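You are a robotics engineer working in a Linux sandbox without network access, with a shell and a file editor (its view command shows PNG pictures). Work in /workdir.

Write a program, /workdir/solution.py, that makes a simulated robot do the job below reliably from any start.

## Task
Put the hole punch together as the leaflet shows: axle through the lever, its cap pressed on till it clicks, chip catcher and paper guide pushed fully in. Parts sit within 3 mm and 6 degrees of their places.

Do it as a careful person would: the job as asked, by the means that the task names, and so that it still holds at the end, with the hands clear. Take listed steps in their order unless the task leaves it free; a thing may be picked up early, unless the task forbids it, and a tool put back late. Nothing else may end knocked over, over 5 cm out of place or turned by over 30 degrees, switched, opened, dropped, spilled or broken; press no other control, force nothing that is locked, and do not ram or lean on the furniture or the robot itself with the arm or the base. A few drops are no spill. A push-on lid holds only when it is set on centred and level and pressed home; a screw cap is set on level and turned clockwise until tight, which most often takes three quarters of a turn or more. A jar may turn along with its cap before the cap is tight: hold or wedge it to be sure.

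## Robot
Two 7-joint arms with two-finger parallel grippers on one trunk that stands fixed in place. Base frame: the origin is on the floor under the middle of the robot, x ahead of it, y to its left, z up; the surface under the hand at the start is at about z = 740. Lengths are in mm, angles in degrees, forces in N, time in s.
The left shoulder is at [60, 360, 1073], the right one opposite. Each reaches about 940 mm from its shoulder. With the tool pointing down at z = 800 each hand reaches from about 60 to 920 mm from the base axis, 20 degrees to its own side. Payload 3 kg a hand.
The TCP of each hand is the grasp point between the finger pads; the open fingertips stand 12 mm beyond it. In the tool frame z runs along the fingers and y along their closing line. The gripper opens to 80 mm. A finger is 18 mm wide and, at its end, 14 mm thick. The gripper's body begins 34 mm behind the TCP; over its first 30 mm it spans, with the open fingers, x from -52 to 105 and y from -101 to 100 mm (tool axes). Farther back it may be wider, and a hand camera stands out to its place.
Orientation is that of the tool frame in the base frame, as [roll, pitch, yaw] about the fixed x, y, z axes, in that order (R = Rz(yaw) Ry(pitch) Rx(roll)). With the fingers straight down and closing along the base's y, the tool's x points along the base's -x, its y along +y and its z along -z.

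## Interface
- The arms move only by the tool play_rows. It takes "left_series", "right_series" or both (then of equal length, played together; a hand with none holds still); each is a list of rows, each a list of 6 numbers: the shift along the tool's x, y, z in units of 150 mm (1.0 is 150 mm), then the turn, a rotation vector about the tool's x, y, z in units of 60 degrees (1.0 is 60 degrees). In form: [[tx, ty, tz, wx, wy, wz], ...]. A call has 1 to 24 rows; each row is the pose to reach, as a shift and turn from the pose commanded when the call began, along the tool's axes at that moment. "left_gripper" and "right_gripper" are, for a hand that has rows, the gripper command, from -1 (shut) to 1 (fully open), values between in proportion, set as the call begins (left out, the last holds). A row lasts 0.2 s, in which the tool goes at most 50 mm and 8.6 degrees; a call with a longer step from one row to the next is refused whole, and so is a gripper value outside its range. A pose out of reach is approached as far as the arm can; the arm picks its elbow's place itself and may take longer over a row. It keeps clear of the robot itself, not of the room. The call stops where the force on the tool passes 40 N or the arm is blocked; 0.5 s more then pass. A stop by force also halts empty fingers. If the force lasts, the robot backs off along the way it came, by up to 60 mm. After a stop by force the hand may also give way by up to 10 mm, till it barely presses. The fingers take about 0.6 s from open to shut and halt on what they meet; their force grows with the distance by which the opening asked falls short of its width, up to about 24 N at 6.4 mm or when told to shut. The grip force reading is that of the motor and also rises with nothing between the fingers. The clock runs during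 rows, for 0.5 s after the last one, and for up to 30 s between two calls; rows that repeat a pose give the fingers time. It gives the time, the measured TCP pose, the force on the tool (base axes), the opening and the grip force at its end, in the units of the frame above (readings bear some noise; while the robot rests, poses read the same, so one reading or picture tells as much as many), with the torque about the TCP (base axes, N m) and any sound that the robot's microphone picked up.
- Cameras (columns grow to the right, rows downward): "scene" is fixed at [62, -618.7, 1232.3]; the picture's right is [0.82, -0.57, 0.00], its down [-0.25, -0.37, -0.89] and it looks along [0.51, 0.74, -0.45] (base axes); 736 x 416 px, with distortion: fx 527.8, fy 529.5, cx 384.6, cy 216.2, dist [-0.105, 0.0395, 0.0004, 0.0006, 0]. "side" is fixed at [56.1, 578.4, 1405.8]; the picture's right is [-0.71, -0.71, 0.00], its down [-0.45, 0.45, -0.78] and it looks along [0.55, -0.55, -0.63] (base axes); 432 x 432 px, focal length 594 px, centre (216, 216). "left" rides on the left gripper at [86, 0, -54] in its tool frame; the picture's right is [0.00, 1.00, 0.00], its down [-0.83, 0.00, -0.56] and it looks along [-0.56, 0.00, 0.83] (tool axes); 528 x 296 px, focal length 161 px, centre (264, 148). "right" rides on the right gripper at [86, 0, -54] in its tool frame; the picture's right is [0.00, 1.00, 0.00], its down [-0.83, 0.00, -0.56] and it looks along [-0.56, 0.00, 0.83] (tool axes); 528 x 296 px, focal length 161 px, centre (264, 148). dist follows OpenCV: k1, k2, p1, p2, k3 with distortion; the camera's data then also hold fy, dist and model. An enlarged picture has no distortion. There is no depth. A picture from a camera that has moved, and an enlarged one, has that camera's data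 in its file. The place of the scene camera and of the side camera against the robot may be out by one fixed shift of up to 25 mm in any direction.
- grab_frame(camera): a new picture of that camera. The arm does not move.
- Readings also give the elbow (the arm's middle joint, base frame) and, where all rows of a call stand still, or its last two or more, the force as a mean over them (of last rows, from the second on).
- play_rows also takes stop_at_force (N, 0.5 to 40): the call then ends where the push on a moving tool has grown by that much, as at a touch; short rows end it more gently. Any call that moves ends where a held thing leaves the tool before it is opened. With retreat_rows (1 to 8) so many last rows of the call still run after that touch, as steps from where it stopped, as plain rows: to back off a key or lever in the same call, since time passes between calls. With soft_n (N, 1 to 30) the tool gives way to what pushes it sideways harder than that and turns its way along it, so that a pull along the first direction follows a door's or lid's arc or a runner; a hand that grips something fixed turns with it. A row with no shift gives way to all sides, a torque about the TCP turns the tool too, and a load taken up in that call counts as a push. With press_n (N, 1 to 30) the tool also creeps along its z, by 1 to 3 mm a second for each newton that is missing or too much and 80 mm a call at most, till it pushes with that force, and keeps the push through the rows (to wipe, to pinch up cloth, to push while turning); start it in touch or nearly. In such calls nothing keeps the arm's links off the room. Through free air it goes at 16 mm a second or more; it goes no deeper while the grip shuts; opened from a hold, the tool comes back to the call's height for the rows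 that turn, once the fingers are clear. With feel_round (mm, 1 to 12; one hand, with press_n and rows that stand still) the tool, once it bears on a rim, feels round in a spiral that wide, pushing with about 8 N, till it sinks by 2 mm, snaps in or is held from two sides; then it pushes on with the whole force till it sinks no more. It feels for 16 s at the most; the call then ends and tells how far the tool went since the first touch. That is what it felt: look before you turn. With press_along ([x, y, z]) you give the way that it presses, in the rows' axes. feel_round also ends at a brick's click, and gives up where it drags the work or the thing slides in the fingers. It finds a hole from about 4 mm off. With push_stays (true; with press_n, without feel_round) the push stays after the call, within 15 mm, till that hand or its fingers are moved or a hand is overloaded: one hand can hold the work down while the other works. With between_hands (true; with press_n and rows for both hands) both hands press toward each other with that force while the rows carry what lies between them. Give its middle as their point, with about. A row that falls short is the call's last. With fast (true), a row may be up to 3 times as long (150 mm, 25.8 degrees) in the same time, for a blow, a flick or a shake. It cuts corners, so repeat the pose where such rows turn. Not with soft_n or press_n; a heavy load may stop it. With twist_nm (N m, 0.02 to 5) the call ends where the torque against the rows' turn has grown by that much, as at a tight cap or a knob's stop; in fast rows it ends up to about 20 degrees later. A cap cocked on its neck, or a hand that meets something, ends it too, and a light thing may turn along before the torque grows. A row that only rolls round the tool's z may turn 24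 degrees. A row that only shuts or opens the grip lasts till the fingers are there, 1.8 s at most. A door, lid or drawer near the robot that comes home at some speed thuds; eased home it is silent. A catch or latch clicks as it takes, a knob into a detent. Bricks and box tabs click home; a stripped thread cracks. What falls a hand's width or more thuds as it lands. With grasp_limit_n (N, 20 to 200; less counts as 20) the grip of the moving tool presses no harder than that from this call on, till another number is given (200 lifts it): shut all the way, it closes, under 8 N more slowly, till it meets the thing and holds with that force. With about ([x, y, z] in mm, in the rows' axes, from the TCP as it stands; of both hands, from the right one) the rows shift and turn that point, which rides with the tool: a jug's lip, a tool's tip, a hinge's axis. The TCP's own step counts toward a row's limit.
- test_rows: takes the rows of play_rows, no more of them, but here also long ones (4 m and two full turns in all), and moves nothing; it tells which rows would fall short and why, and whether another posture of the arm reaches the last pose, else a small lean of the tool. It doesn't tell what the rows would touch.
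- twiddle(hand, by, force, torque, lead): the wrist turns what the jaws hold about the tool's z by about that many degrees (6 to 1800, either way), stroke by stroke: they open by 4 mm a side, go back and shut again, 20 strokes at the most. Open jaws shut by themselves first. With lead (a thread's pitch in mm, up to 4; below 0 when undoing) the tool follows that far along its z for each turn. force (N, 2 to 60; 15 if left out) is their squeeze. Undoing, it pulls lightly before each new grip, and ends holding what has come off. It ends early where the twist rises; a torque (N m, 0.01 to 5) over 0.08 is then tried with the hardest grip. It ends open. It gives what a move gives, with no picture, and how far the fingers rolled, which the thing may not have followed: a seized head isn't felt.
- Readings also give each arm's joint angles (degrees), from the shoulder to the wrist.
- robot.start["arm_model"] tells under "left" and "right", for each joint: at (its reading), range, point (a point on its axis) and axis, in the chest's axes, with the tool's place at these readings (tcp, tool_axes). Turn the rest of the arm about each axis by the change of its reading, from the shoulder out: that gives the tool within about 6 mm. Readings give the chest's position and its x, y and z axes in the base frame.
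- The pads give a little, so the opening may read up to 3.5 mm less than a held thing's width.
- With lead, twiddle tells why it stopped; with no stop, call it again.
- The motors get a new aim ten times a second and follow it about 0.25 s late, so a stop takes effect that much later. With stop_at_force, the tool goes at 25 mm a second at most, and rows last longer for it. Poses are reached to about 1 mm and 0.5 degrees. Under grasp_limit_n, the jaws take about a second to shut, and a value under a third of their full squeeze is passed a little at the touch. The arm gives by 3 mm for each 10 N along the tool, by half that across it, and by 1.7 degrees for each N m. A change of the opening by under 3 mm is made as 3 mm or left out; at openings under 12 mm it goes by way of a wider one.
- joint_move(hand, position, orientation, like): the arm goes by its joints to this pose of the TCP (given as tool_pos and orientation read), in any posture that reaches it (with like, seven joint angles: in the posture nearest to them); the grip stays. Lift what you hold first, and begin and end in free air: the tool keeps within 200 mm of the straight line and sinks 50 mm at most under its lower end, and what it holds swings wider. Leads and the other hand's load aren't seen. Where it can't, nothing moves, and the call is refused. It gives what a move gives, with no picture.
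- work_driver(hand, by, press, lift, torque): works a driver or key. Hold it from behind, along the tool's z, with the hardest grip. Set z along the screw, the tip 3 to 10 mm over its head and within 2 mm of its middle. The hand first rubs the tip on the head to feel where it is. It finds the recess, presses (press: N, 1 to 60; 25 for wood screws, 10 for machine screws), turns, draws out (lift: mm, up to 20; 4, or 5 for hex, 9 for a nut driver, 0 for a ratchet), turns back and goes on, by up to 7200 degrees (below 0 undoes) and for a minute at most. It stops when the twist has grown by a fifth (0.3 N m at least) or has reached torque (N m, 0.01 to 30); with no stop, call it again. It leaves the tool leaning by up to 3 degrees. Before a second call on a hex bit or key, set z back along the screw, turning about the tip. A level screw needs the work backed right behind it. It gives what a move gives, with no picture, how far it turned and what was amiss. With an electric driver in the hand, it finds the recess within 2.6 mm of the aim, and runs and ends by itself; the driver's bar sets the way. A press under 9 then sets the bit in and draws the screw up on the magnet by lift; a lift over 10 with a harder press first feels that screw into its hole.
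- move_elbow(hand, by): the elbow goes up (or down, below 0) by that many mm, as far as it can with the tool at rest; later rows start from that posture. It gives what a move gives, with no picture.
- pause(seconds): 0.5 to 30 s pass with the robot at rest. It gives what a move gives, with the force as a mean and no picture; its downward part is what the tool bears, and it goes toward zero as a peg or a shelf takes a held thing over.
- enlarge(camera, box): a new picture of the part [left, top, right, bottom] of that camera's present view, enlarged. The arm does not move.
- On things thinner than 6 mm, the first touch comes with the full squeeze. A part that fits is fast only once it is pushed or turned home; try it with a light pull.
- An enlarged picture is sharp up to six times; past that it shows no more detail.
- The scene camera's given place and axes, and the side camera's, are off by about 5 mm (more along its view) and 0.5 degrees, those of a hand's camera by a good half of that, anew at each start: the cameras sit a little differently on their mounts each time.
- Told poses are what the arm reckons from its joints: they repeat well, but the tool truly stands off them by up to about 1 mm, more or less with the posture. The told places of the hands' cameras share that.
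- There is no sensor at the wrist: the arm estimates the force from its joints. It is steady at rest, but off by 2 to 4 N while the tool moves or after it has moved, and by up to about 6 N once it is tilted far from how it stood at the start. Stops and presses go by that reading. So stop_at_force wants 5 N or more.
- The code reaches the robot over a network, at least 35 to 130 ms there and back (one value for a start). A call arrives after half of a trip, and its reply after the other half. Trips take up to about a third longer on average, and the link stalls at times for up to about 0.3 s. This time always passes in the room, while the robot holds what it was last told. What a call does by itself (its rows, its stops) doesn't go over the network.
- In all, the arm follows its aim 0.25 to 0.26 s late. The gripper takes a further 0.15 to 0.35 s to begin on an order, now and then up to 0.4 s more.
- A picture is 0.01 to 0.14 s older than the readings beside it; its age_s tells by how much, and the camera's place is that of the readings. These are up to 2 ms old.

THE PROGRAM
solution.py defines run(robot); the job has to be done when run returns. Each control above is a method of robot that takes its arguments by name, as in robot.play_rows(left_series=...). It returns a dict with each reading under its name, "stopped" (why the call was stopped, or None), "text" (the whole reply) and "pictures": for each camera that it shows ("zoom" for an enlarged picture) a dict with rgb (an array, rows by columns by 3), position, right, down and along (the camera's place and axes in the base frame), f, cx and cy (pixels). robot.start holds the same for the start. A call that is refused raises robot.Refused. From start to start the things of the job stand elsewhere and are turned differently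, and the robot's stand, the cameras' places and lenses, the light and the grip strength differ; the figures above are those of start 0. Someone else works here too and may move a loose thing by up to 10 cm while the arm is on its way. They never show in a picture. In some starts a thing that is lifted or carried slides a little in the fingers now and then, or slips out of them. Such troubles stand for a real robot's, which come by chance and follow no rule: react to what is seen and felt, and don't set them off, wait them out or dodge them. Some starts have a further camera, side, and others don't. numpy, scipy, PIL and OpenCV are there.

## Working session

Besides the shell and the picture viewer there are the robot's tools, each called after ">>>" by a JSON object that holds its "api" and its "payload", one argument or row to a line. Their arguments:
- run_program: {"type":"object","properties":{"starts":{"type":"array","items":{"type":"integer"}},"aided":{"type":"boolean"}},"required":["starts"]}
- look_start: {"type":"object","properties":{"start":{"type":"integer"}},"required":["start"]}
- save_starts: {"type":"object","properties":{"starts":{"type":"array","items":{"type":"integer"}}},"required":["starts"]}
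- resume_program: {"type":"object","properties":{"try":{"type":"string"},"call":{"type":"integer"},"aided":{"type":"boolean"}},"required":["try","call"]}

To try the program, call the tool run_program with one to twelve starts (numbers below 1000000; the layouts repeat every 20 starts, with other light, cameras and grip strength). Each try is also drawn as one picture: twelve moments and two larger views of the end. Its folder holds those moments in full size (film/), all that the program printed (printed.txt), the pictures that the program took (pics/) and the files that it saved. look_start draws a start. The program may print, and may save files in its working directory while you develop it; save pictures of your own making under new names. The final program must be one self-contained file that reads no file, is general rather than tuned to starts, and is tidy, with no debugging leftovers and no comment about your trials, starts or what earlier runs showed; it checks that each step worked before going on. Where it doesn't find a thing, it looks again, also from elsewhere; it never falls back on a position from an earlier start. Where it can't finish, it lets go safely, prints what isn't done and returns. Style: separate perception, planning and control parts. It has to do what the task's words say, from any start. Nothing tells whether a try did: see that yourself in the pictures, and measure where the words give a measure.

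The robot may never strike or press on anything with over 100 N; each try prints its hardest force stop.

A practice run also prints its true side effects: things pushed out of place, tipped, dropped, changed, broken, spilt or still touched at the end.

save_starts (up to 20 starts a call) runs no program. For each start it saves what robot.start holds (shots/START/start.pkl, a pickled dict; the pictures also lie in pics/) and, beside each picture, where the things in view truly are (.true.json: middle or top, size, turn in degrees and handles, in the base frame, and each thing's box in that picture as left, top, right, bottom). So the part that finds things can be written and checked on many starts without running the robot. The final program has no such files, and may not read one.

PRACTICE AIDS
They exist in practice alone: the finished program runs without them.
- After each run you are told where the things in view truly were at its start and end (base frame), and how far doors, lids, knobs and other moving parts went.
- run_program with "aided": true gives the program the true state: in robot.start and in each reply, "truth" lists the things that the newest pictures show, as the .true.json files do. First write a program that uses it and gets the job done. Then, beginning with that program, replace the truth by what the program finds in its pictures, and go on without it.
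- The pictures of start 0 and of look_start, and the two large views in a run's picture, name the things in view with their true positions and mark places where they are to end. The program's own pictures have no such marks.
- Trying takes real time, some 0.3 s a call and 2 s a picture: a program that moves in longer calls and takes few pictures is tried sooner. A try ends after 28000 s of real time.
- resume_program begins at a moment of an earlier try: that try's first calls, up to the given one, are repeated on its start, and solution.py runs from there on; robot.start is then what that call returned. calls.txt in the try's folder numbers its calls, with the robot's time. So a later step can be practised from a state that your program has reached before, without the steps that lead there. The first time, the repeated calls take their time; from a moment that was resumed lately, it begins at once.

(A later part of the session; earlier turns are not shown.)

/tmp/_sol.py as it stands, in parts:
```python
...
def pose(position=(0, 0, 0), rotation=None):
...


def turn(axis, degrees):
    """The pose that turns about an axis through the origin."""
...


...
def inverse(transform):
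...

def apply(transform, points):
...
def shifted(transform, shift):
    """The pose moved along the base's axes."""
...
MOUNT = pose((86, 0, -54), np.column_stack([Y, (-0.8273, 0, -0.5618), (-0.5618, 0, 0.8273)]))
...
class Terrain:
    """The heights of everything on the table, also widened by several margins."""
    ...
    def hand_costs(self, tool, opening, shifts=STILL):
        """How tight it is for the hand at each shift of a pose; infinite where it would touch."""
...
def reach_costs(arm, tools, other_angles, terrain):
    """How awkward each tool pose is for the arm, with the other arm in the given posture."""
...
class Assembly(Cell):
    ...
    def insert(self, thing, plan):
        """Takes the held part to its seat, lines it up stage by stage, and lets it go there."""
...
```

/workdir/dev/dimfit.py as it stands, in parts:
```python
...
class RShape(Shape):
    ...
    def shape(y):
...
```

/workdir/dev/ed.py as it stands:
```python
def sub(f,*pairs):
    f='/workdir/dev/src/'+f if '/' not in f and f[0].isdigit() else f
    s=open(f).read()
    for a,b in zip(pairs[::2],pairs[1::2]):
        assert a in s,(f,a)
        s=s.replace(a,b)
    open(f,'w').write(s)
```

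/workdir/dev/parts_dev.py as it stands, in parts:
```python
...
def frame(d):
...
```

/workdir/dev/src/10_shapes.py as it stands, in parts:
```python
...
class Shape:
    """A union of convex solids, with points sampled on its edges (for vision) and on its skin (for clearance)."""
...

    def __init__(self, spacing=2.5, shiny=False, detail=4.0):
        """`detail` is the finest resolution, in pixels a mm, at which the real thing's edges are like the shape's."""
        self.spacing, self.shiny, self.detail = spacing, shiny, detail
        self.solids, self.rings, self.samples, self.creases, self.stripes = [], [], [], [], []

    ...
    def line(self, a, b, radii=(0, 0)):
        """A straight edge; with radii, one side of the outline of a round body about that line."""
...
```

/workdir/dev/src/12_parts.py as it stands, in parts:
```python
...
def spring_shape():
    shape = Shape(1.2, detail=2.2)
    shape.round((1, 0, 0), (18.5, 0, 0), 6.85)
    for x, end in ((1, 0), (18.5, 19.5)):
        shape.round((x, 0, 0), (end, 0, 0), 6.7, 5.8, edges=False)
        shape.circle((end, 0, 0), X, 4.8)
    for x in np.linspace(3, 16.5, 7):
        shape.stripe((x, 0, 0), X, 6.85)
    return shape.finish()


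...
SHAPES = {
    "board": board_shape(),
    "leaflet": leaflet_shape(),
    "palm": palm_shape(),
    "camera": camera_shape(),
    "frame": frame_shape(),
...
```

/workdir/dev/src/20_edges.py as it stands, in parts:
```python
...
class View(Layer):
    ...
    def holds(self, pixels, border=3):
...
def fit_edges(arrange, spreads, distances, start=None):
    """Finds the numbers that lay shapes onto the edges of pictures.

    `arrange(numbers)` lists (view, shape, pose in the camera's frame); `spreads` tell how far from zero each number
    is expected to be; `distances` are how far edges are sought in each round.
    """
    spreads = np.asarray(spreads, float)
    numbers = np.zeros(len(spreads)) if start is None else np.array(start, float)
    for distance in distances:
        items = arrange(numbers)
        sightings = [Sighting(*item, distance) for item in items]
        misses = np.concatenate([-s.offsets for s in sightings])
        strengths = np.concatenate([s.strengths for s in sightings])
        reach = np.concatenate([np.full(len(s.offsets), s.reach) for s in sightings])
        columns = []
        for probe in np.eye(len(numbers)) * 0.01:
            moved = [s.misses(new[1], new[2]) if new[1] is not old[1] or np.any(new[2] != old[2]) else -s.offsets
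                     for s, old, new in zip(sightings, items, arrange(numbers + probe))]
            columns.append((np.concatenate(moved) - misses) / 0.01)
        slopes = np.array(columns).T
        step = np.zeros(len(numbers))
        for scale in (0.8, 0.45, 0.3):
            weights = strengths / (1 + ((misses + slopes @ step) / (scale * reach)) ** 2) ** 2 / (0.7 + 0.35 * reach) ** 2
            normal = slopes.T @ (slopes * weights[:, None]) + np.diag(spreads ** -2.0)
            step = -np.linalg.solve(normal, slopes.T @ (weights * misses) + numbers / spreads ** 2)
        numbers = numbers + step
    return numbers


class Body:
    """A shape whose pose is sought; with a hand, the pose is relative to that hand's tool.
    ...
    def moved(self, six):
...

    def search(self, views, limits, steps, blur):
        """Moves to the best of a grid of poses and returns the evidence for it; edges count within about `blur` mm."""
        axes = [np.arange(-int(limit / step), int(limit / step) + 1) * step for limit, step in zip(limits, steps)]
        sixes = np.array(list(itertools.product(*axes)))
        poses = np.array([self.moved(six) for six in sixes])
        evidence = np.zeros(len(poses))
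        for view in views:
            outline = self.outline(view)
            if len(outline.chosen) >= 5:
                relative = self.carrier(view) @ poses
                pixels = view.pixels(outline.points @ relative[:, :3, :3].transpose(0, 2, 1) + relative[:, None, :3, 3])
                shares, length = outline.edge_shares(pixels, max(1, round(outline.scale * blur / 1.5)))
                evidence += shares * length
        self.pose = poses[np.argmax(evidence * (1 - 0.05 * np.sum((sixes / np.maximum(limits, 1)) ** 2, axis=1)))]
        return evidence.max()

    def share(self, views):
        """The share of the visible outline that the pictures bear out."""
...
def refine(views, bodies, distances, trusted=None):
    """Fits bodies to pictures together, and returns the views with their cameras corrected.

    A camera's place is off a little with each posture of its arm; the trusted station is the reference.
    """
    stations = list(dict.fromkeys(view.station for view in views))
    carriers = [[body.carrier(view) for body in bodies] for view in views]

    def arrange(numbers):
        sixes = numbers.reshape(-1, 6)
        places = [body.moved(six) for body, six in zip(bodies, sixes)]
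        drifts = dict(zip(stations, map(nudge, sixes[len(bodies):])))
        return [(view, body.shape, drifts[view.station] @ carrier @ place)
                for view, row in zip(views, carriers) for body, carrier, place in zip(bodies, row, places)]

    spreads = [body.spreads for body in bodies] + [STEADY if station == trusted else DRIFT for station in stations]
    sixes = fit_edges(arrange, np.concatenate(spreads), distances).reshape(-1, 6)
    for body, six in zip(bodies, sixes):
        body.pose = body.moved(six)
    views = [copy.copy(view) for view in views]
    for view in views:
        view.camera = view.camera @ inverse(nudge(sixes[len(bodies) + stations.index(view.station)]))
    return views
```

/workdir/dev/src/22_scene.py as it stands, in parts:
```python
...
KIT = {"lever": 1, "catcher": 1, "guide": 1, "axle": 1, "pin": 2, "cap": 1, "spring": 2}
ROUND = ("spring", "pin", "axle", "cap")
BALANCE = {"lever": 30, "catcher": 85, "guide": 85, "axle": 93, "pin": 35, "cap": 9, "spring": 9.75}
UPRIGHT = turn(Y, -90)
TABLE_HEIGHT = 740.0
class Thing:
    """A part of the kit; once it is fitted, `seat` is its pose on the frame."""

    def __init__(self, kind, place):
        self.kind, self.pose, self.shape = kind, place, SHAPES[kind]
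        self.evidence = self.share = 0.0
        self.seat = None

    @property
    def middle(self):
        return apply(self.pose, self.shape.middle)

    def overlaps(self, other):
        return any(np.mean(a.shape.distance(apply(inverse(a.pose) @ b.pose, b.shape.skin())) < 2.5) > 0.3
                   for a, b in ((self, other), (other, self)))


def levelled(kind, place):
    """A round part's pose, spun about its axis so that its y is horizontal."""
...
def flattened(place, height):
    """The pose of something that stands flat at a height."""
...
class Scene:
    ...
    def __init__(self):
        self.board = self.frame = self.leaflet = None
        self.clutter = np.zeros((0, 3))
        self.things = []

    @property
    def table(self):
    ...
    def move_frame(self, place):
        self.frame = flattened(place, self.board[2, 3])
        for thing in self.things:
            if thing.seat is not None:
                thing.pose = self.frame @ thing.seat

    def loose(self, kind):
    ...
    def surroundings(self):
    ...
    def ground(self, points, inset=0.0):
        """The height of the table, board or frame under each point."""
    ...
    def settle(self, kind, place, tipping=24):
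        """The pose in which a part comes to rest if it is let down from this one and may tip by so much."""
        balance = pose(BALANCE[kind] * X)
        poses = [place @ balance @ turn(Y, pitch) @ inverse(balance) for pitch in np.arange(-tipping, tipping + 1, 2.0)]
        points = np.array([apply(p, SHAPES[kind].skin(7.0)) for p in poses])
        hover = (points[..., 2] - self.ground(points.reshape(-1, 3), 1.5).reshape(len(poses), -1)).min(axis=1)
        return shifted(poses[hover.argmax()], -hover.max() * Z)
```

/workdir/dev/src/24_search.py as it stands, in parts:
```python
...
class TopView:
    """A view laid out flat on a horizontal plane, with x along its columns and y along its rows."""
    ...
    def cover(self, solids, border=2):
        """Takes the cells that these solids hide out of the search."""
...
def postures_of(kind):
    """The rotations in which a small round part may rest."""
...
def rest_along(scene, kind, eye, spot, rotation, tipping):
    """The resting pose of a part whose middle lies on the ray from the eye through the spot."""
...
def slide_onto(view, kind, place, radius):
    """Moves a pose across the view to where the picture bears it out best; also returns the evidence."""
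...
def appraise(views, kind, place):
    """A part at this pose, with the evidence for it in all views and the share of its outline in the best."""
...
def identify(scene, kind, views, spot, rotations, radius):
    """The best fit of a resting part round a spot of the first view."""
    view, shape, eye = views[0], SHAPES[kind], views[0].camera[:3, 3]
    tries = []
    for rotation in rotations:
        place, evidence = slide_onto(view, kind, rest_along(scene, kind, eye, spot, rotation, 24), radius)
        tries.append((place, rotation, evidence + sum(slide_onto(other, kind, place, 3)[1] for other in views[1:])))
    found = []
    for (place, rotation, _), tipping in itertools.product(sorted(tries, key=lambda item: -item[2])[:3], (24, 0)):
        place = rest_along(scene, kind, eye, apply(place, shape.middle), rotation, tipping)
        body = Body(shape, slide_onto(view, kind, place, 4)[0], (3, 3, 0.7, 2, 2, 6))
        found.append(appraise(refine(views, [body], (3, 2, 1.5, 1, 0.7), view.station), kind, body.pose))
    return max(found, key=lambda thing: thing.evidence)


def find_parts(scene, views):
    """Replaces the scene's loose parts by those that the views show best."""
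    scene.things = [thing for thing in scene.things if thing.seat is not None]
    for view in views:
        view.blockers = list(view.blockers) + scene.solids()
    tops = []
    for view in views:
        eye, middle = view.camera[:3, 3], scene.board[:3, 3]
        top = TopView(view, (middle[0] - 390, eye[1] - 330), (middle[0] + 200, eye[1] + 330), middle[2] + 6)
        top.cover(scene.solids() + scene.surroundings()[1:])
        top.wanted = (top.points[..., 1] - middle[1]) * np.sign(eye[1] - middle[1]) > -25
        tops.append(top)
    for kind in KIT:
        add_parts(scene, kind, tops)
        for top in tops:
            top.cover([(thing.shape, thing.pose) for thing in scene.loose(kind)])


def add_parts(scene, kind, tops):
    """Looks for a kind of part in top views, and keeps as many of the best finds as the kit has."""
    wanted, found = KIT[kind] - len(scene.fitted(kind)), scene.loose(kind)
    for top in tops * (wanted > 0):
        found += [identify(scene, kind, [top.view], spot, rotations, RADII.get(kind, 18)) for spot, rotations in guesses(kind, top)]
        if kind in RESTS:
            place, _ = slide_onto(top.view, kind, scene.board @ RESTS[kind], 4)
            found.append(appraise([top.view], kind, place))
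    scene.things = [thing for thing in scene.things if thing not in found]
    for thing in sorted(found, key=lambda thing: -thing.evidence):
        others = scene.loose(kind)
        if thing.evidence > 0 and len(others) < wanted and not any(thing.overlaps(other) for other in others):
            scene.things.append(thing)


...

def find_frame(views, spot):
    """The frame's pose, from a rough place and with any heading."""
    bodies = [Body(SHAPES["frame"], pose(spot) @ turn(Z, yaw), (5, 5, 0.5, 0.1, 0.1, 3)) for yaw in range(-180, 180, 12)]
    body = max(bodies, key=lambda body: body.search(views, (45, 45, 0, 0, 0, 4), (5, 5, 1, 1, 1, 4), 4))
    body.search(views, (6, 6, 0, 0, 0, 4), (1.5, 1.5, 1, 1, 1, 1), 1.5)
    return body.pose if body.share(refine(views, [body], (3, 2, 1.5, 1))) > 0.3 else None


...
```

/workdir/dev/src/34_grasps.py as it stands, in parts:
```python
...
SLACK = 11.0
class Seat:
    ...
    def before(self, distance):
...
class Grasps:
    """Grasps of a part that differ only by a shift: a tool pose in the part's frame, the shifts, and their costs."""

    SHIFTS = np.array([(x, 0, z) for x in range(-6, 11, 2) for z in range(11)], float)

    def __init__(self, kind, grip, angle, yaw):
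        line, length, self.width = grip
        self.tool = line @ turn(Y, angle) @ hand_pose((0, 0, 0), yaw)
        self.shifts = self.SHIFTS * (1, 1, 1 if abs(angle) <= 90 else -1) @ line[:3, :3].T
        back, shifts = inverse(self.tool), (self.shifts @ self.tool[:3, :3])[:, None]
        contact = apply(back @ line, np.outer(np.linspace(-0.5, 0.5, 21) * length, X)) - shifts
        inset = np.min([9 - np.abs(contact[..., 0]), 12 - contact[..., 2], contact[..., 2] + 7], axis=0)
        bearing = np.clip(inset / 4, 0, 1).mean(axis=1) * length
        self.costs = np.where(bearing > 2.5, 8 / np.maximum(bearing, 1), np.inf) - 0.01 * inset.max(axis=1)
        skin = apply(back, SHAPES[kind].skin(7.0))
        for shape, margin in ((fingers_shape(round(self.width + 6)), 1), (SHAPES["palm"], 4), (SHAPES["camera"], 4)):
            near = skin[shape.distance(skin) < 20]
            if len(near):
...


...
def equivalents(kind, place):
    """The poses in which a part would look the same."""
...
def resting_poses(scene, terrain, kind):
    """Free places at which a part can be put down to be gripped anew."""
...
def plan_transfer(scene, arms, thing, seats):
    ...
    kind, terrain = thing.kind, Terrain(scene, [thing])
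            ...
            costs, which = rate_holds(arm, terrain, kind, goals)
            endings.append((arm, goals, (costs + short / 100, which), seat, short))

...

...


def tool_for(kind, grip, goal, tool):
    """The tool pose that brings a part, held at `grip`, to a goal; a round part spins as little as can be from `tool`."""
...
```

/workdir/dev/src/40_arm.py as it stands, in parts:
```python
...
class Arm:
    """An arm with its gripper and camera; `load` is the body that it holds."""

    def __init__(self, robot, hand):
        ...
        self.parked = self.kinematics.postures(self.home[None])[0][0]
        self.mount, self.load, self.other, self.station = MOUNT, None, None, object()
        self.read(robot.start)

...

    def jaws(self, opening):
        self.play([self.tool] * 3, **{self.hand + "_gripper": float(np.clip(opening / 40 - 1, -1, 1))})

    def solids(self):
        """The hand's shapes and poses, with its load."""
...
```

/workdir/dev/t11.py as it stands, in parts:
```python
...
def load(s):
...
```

View /tmp/m.png

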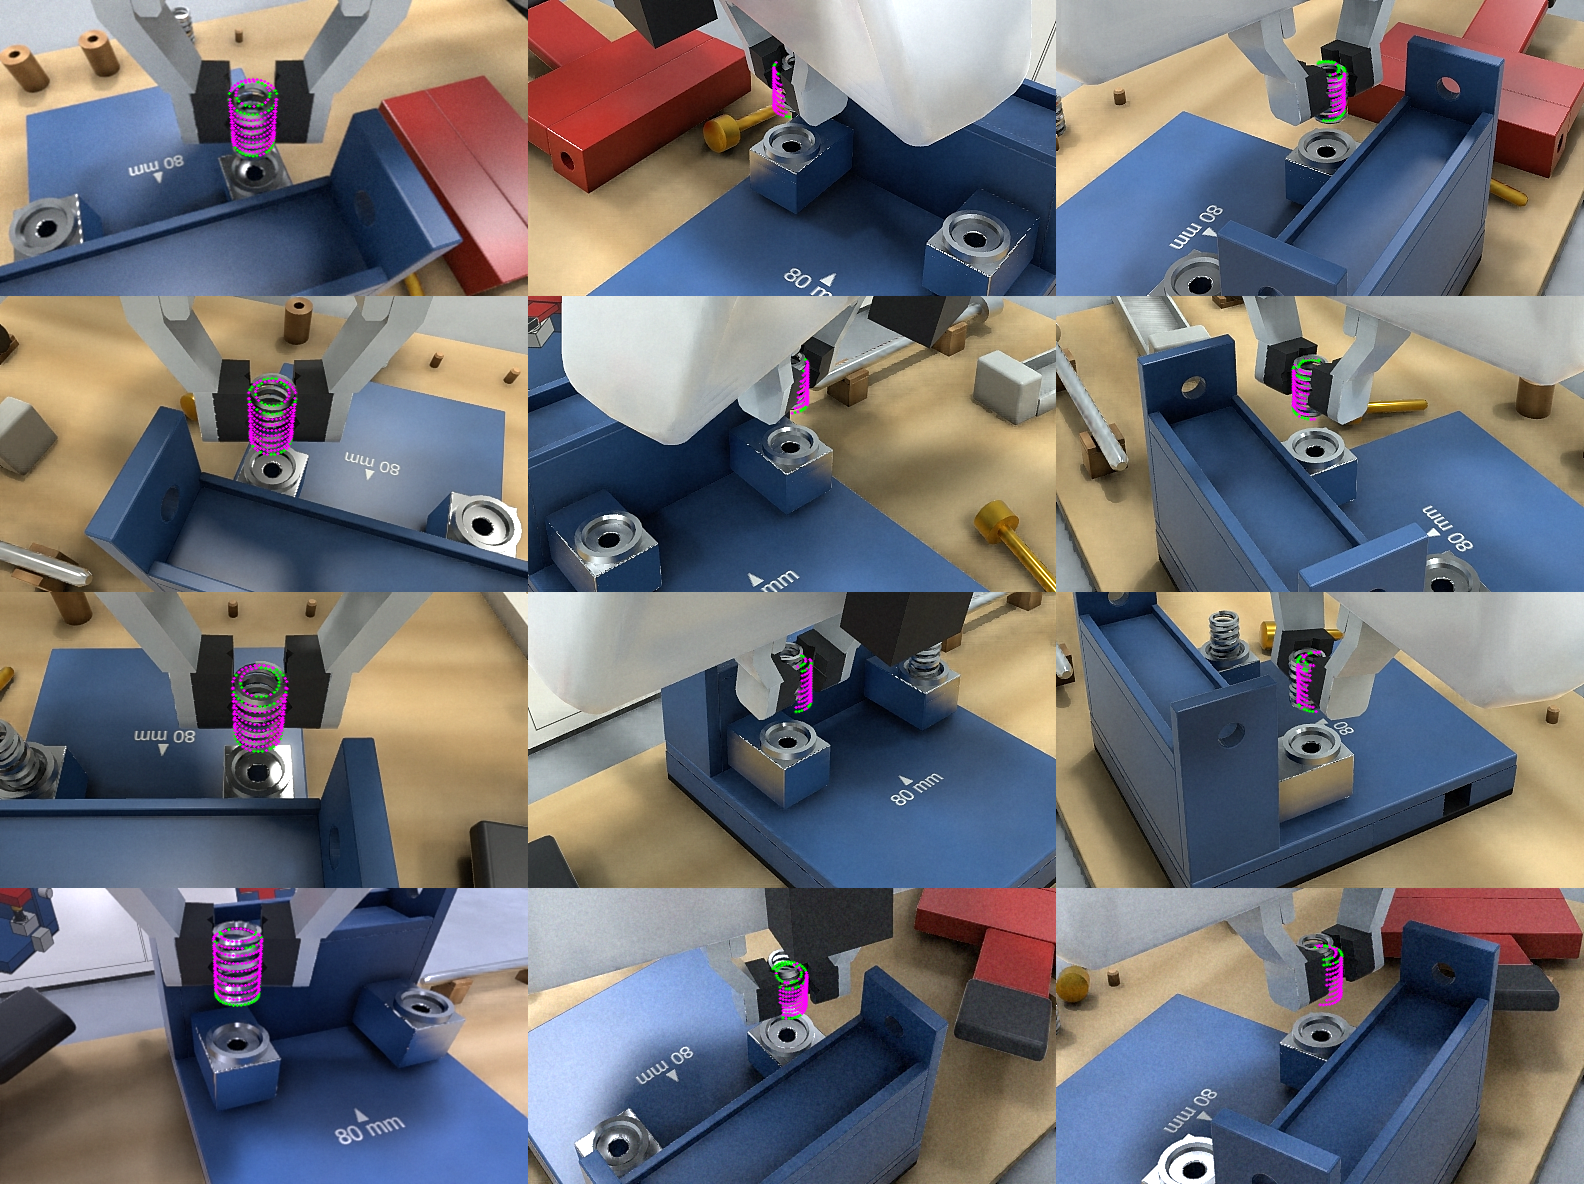

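```bash
cd /workdir/dev; rm -rf src_bak2; cp -r src src_bak2; cat > /tmp/e1.py <<'E'
import sys;sys.path.insert(0,'/workdir/dev')
from ed import sub
sub('10_shapes.py','''    def __init__(self, spacing=2.5, shiny=False, detail=4.0):
        """`detail` is the finest resolution, in pixels a mm, at which the real thing's edges are like the shape's."""
        self.spacing, self.shiny, self.detail = spacing, shiny, detail
''','''    def __init__(self, spacing=2.5, shiny=False, detail=4.0, trust=1.0):
        """The real thing's edges are like the shape's down to `detail` pixels a mm, and count in fits with `trust`."""
        self.spacing, self.shiny, self.detail, self.trust = spacing, shiny, detail, trust
''')
sub('12_parts.py','Shape(1.2, detail=2.2)','Shape(1.2, detail=2.2, trust=0.05)')
sub('20_edges.py','strengths = np.concatenate([s.strengths for s in sightings])','strengths = np.concatenate([s.strengths * s.shape.trust for s in sightings])',
'''    def search(self, views, limits, steps, blur):
        """Moves to the best of a grid of poses and returns the evidence for it; edges count within about `blur` mm."""
        axes = [np.arange(-int(limit / step), int(limit / step) + 1) * step for limit, step in zip(limits, steps)]
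        sixes = np.array(list(itertools.product(*axes)))
        poses = np.array([self.moved(six) for six in sixes])
        evidence = np.zeros(len(poses))
''','''    def search(self, views, limits, steps, blur, doubt=0.05):
        """Moves to the best of a grid of poses; `doubt` is the share of the evidence that is lost at each limit."""
        axes = [np.arange(-int(limit / step), int(limit / step) + 1) * step for limit, step in zip(limits, steps)]
        sixes = np.array(list(itertools.product(*axes)))
        weights = np.exp(-doubt * np.sum((sixes / np.maximum(limits, 1)) ** 2, axis=1))
        return self.choose(views, np.array([self.moved(six) for six in sixes]), blur, weights)

    def choose(self, views, poses, blur, weights=1.0):
        """Moves to the best of the poses and returns the evidence for it; edges count within about `blur` mm."""
        evidence = np.zeros(len(poses))
''','''        self.pose = poses[np.argmax(evidence * (1 - 0.05 * np.sum((sixes / np.maximum(limits, 1)) ** 2, axis=1)))]
''','''        self.pose = poses[np.argmax(evidence * weights)]
''')
sub('22_scene.py','''ROUND = ("spring", "pin", "axle", "cap")
''','''ROUND = ("spring", "pin", "axle", "cap")
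SMALL = ("spring", "pin", "cap")
''','''once it is fitted, `seat` is its pose on the frame."""''','''once it is fitted, it has a `seat` on the frame and is `short` of home by so much."""''',
'''        self.evidence = self.share = 0.0
''','''        self.evidence = self.share = self.short = 0.0
''','''        self.things = []

''','''        self.things, self.mistakes = [], []

''','thing.pose = self.frame @ thing.seat','thing.pose = self.frame @ thing.seat.before(thing.short)',
'''        return shifted(poses[hover.argmax()], -hover.max() * Z)
''','''        return shifted(poses[hover.argmax()], -hover.max() * Z)

    def snap(self, kind, place):
        """A small part's pose, put right where it is nearly upright or nearly at rest on the ground."""
        if kind not in SMALL:
            return place
        middle, upright = SHAPES[kind].middle, abs(place[2, 0]) > 0.95
        if upright:
            place = pose(apply(place, middle)) @ turn(Y, -90 * np.sign(place[2, 0])) @ pose(-middle)
        settled = self.settle(kind, levelled(kind, place), 0 if upright else 6)
        return settled if np.linalg.norm(apply(settled, middle) - apply(place, middle)) < 3.5 else place
''')
sub('24_search.py','''    for rotation in rotations:
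        place, evidence = slide_onto(view, kind, rest_along(scene, kind, eye, spot, rotation, 24), radius)
''','''    for rotation, tipping in itertools.product(rotations, (24,) if kind in SMALL else (24, 0)):
        place, evidence = slide_onto(view, kind, rest_along(scene, kind, eye, spot, rotation, tipping), radius)
''','''def find_parts(scene, views):''','''def recognise(scene, thing, views):
    """The best fit of a part in close views: near the pose that it is thought to have, or at rest in another."""
    kind, views = thing.kind, sorted(views, key=lambda view: view.camera[2, 2])
    body = Body(thing.shape, thing.pose, (3, 3, 2, 3, 3, 4))
    body.search(views, (4.5, 4.5, 3, 0, 0, 3), np.full(6, 1.5), 1.5)
    tracked = appraise(refine(views, [body], (3, 2, 1.5, 1, 0.7), views[0].station), kind, body.pose)
    rotations = postures_of(kind) if kind in SMALL else [flattened(shifted(thing.pose, -thing.pose[:3, 3]), 0) @ turn(Z, more) for more in (0, 180)]
    return max(tracked, identify(scene, kind, views, thing.middle, rotations, 8), key=lambda found: found.evidence)


def top_view(scene, view, low, high, level):
    """A top view in which what is known to stand on the table is left out of the search."""
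    top = TopView(view, low, high, level)
    on_frame = level > scene.frame[2, 3] + 20
    top.cover(scene.solids()[on_frame:] + scene.surroundings()[1:])
    return top


def find_parts(scene, views):''',
'''        top = TopView(view, (middle[0] - 390, eye[1] - 330), (middle[0] + 200, eye[1] + 330), middle[2] + 6)
        top.cover(scene.solids() + scene.surroundings()[1:])
''','''        top = top_view(scene, view, (middle[0] - 390, eye[1] - 330), (middle[0] + 200, eye[1] + 330), middle[2] + 6)
''','''        others = scene.loose(kind)
        if thing.evidence > 0 and len(others) < wanted and not any(thing.overlaps(other) for other in others):
''','''        others = [other for other in scene.things + scene.mistakes if other.kind == kind]
        if thing.evidence > 0 and len(scene.loose(kind)) < wanted and not any(map(thing.overlaps, others)):
''','''def find_frame(views, spot):
    """The frame's pose, from a rough place and with any heading."""''','''def find_frame(views, spot, fitted=()):
    """The frame's pose, from a rough place and with any heading; the fitted parts hide some of it."""''',
'''    body.search(views, (6, 6, 0, 0, 0, 4), (1.5, 1.5, 1, 1, 1, 1), 1.5)
    return body.pose if body.share(refine(views, [body], (3, 2, 1.5, 1))) > 0.3 else None''',
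'''    views = [copy.copy(view) for view in views]
    for view in views:
        view.blockers = list(view.blockers) + [(thing.shape, body.pose @ thing.seat.pose) for thing in fitted]
    body.search(views, (6, 6, 0, 0, 0, 4), (1.5, 1.5, 1, 1, 1, 1), 1.5)
    return body.pose if body.share(refine(views, [body], (3, 2, 1.5, 1))) > 0.22 else None''')
sub('34_grasps.py','''    SHIFTS = np.array([(x, 0, z) for x in range(-6, 11, 2) for z in range(11)], float)
''','''    SHIFTS = np.array([(x, 0, z) for x in range(-6, 11, 2) for z in range(16)], float)
    SHALLOW = SHIFTS[:, 2] > 10
''','''    """Grasps of a part that differ only by a shift: a tool pose in the part's frame, the shifts, and their costs."""
''','''    """Grasps of a part that differ only by a shift: a tool pose in the part's frame, the shifts, and their costs.

    The shallow ones pinch a small round part above its middle, which does for getting it out of a tight place.
    """
''','''        skin = apply(back, SHAPES[kind].skin(7.0))
''','''        pinches = self.costs[self.SHIFTS[:, 2] == 8][:, None] + 4 + np.arange(5)
        self.costs[self.SHALLOW] = pinches.ravel() if kind in SMALL and abs(angle) < 15 else np.inf
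        skin = apply(back, SHAPES[kind].skin(7.0))
''','(costs + short / 100, which)','(np.where(Grasps.SHALLOW, np.inf, costs + short / 100), which)',
'''def tool_for(''','''def plan_rest(scene, arm, kind, origin):
    """The tool pose at which an arm can best put down what it holds: at a free place, or where it came from."""
    terrain = Terrain(scene)
    places = [alike for place in (origin, *resting_poses(scene, terrain, kind)) for alike in equivalents(kind, place)]
    tools = np.array(places) @ inverse(arm.load.pose)
    tools = tools[tools[:, 2, 2] < min(-0.35, tools[:, 2, 2].min() + 0.1)]
    costs = reach_costs(arm, tools, arm.other.parked, terrain) + 2 * np.abs(tools[:, 2, 1])
    costs += np.minimum([terrain.hand_costs(tool, arm.opening + SLACK)[0] for tool in tools], 10)
    return tools[costs.argmin()]


def tool_for(''')
sub('40_arm.py','''    """An arm with its gripper and camera; `load` is the body that it holds."""''',
'''    """An arm with its gripper and camera; `load` is the body that it holds, `way_out` the pose by which it leaves."""''',
'''        self.mount, self.load, self.other, self.station = MOUNT, None, None, object()
''','''        self.mount, self.station = MOUNT, object()
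        self.load = self.way_out = self.other = None
''','''    def jaws(self, opening):''','''    def withdraw(self):
        """Backs out of a tight place, if it is in one."""
        way_out, self.way_out = self.way_out, None
        if way_out is not None:
            self.line(way_out, 8)

    def jaws(self, opening):''')
E
python3 /tmp/e1.py; sed -n 1,20p ../runs/012_start2/calls.txt | cut -c1-250; python3 - <<'E'
import pickle
s=pickle.load(open('/workdir/shots/0/start.pkl','rb'));print(s.keys());print(s['text'][:1500])
E
```

```text
1 1.0 s play_rows
2 2.6 s play_rows
3 4.5 s play_rows
4 5.7 s play_rows
5 5.8 s enlarge
6 7.8 s play_rows
7 9.1 s play_rows
8 9.1 s enlarge
9 10.8 s play_rows
10 12.4 s play_rows
11 14.4 s play_rows
12 15.6 s play_rows
13 15.7 s enlarge
14 17.8 s play_rows
15 19.0 s play_rows
16 19.1 s enlarge
17 20.5 s play_rows
18 21.7 s play_rows
19 21.8 s grab_frame
20 21.9 s grab_frame
dict_keys(['stopped', 'text', 't', 'left_tool_pos', 'left_orientation', 'left_force', 'left_ft_torque', 'left_gripper_width', 'left_finger_force', 'left_joint angles', 'left_elbow', 'right_tool_pos', 'right_orientation', 'right_force', 'right_ft_torque', 'right_gripper_width', 'right_finger_force', 'right_joint angles', 'right_elbow', 'chest position', 'chest axes', 'pictures', 'arm_model'])
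t: 0.0
left_tool_pos: [651.6, 206.7, 1031.4]
left_orientation: [-180.0, 0.0, -180.0]
left_force: [0.0, 0.0, 0.0]
left_ft_torque: [0.0, 0.0, 0.0]
left_gripper_width: 80.1
left_finger_force: 0.0
left_joint angles: [9.7, 12.9, 5.2, 107.7, -1.4, 59.4, 15.4]
left_elbow: [207.2, 327.1, 1362.9]
right_tool_pos: [471.9, -243.8, 1061.7]
right_orientation: [-179.9, 0.0, -179.8]
right_force: [0.0, 0.0, 0.0]
right_ft_torque: [0.0, 0.0, 0.0]
right_gripper_width: 80.1
right_finger_force: 0.1
right_joint angles: [8.8, -20.2, 6.6, 141.4, 2.6, 58.8, 13.5]
right_elbow: [26.9, -354.9, 1397.9]
chest position: [0.2, 0.1, 1073.1]
chest axes: [[1.0, 0.0004, 0.0], [-0.0004, 1.0, 0.0], [0.0, 0.0, 1.0]]
```

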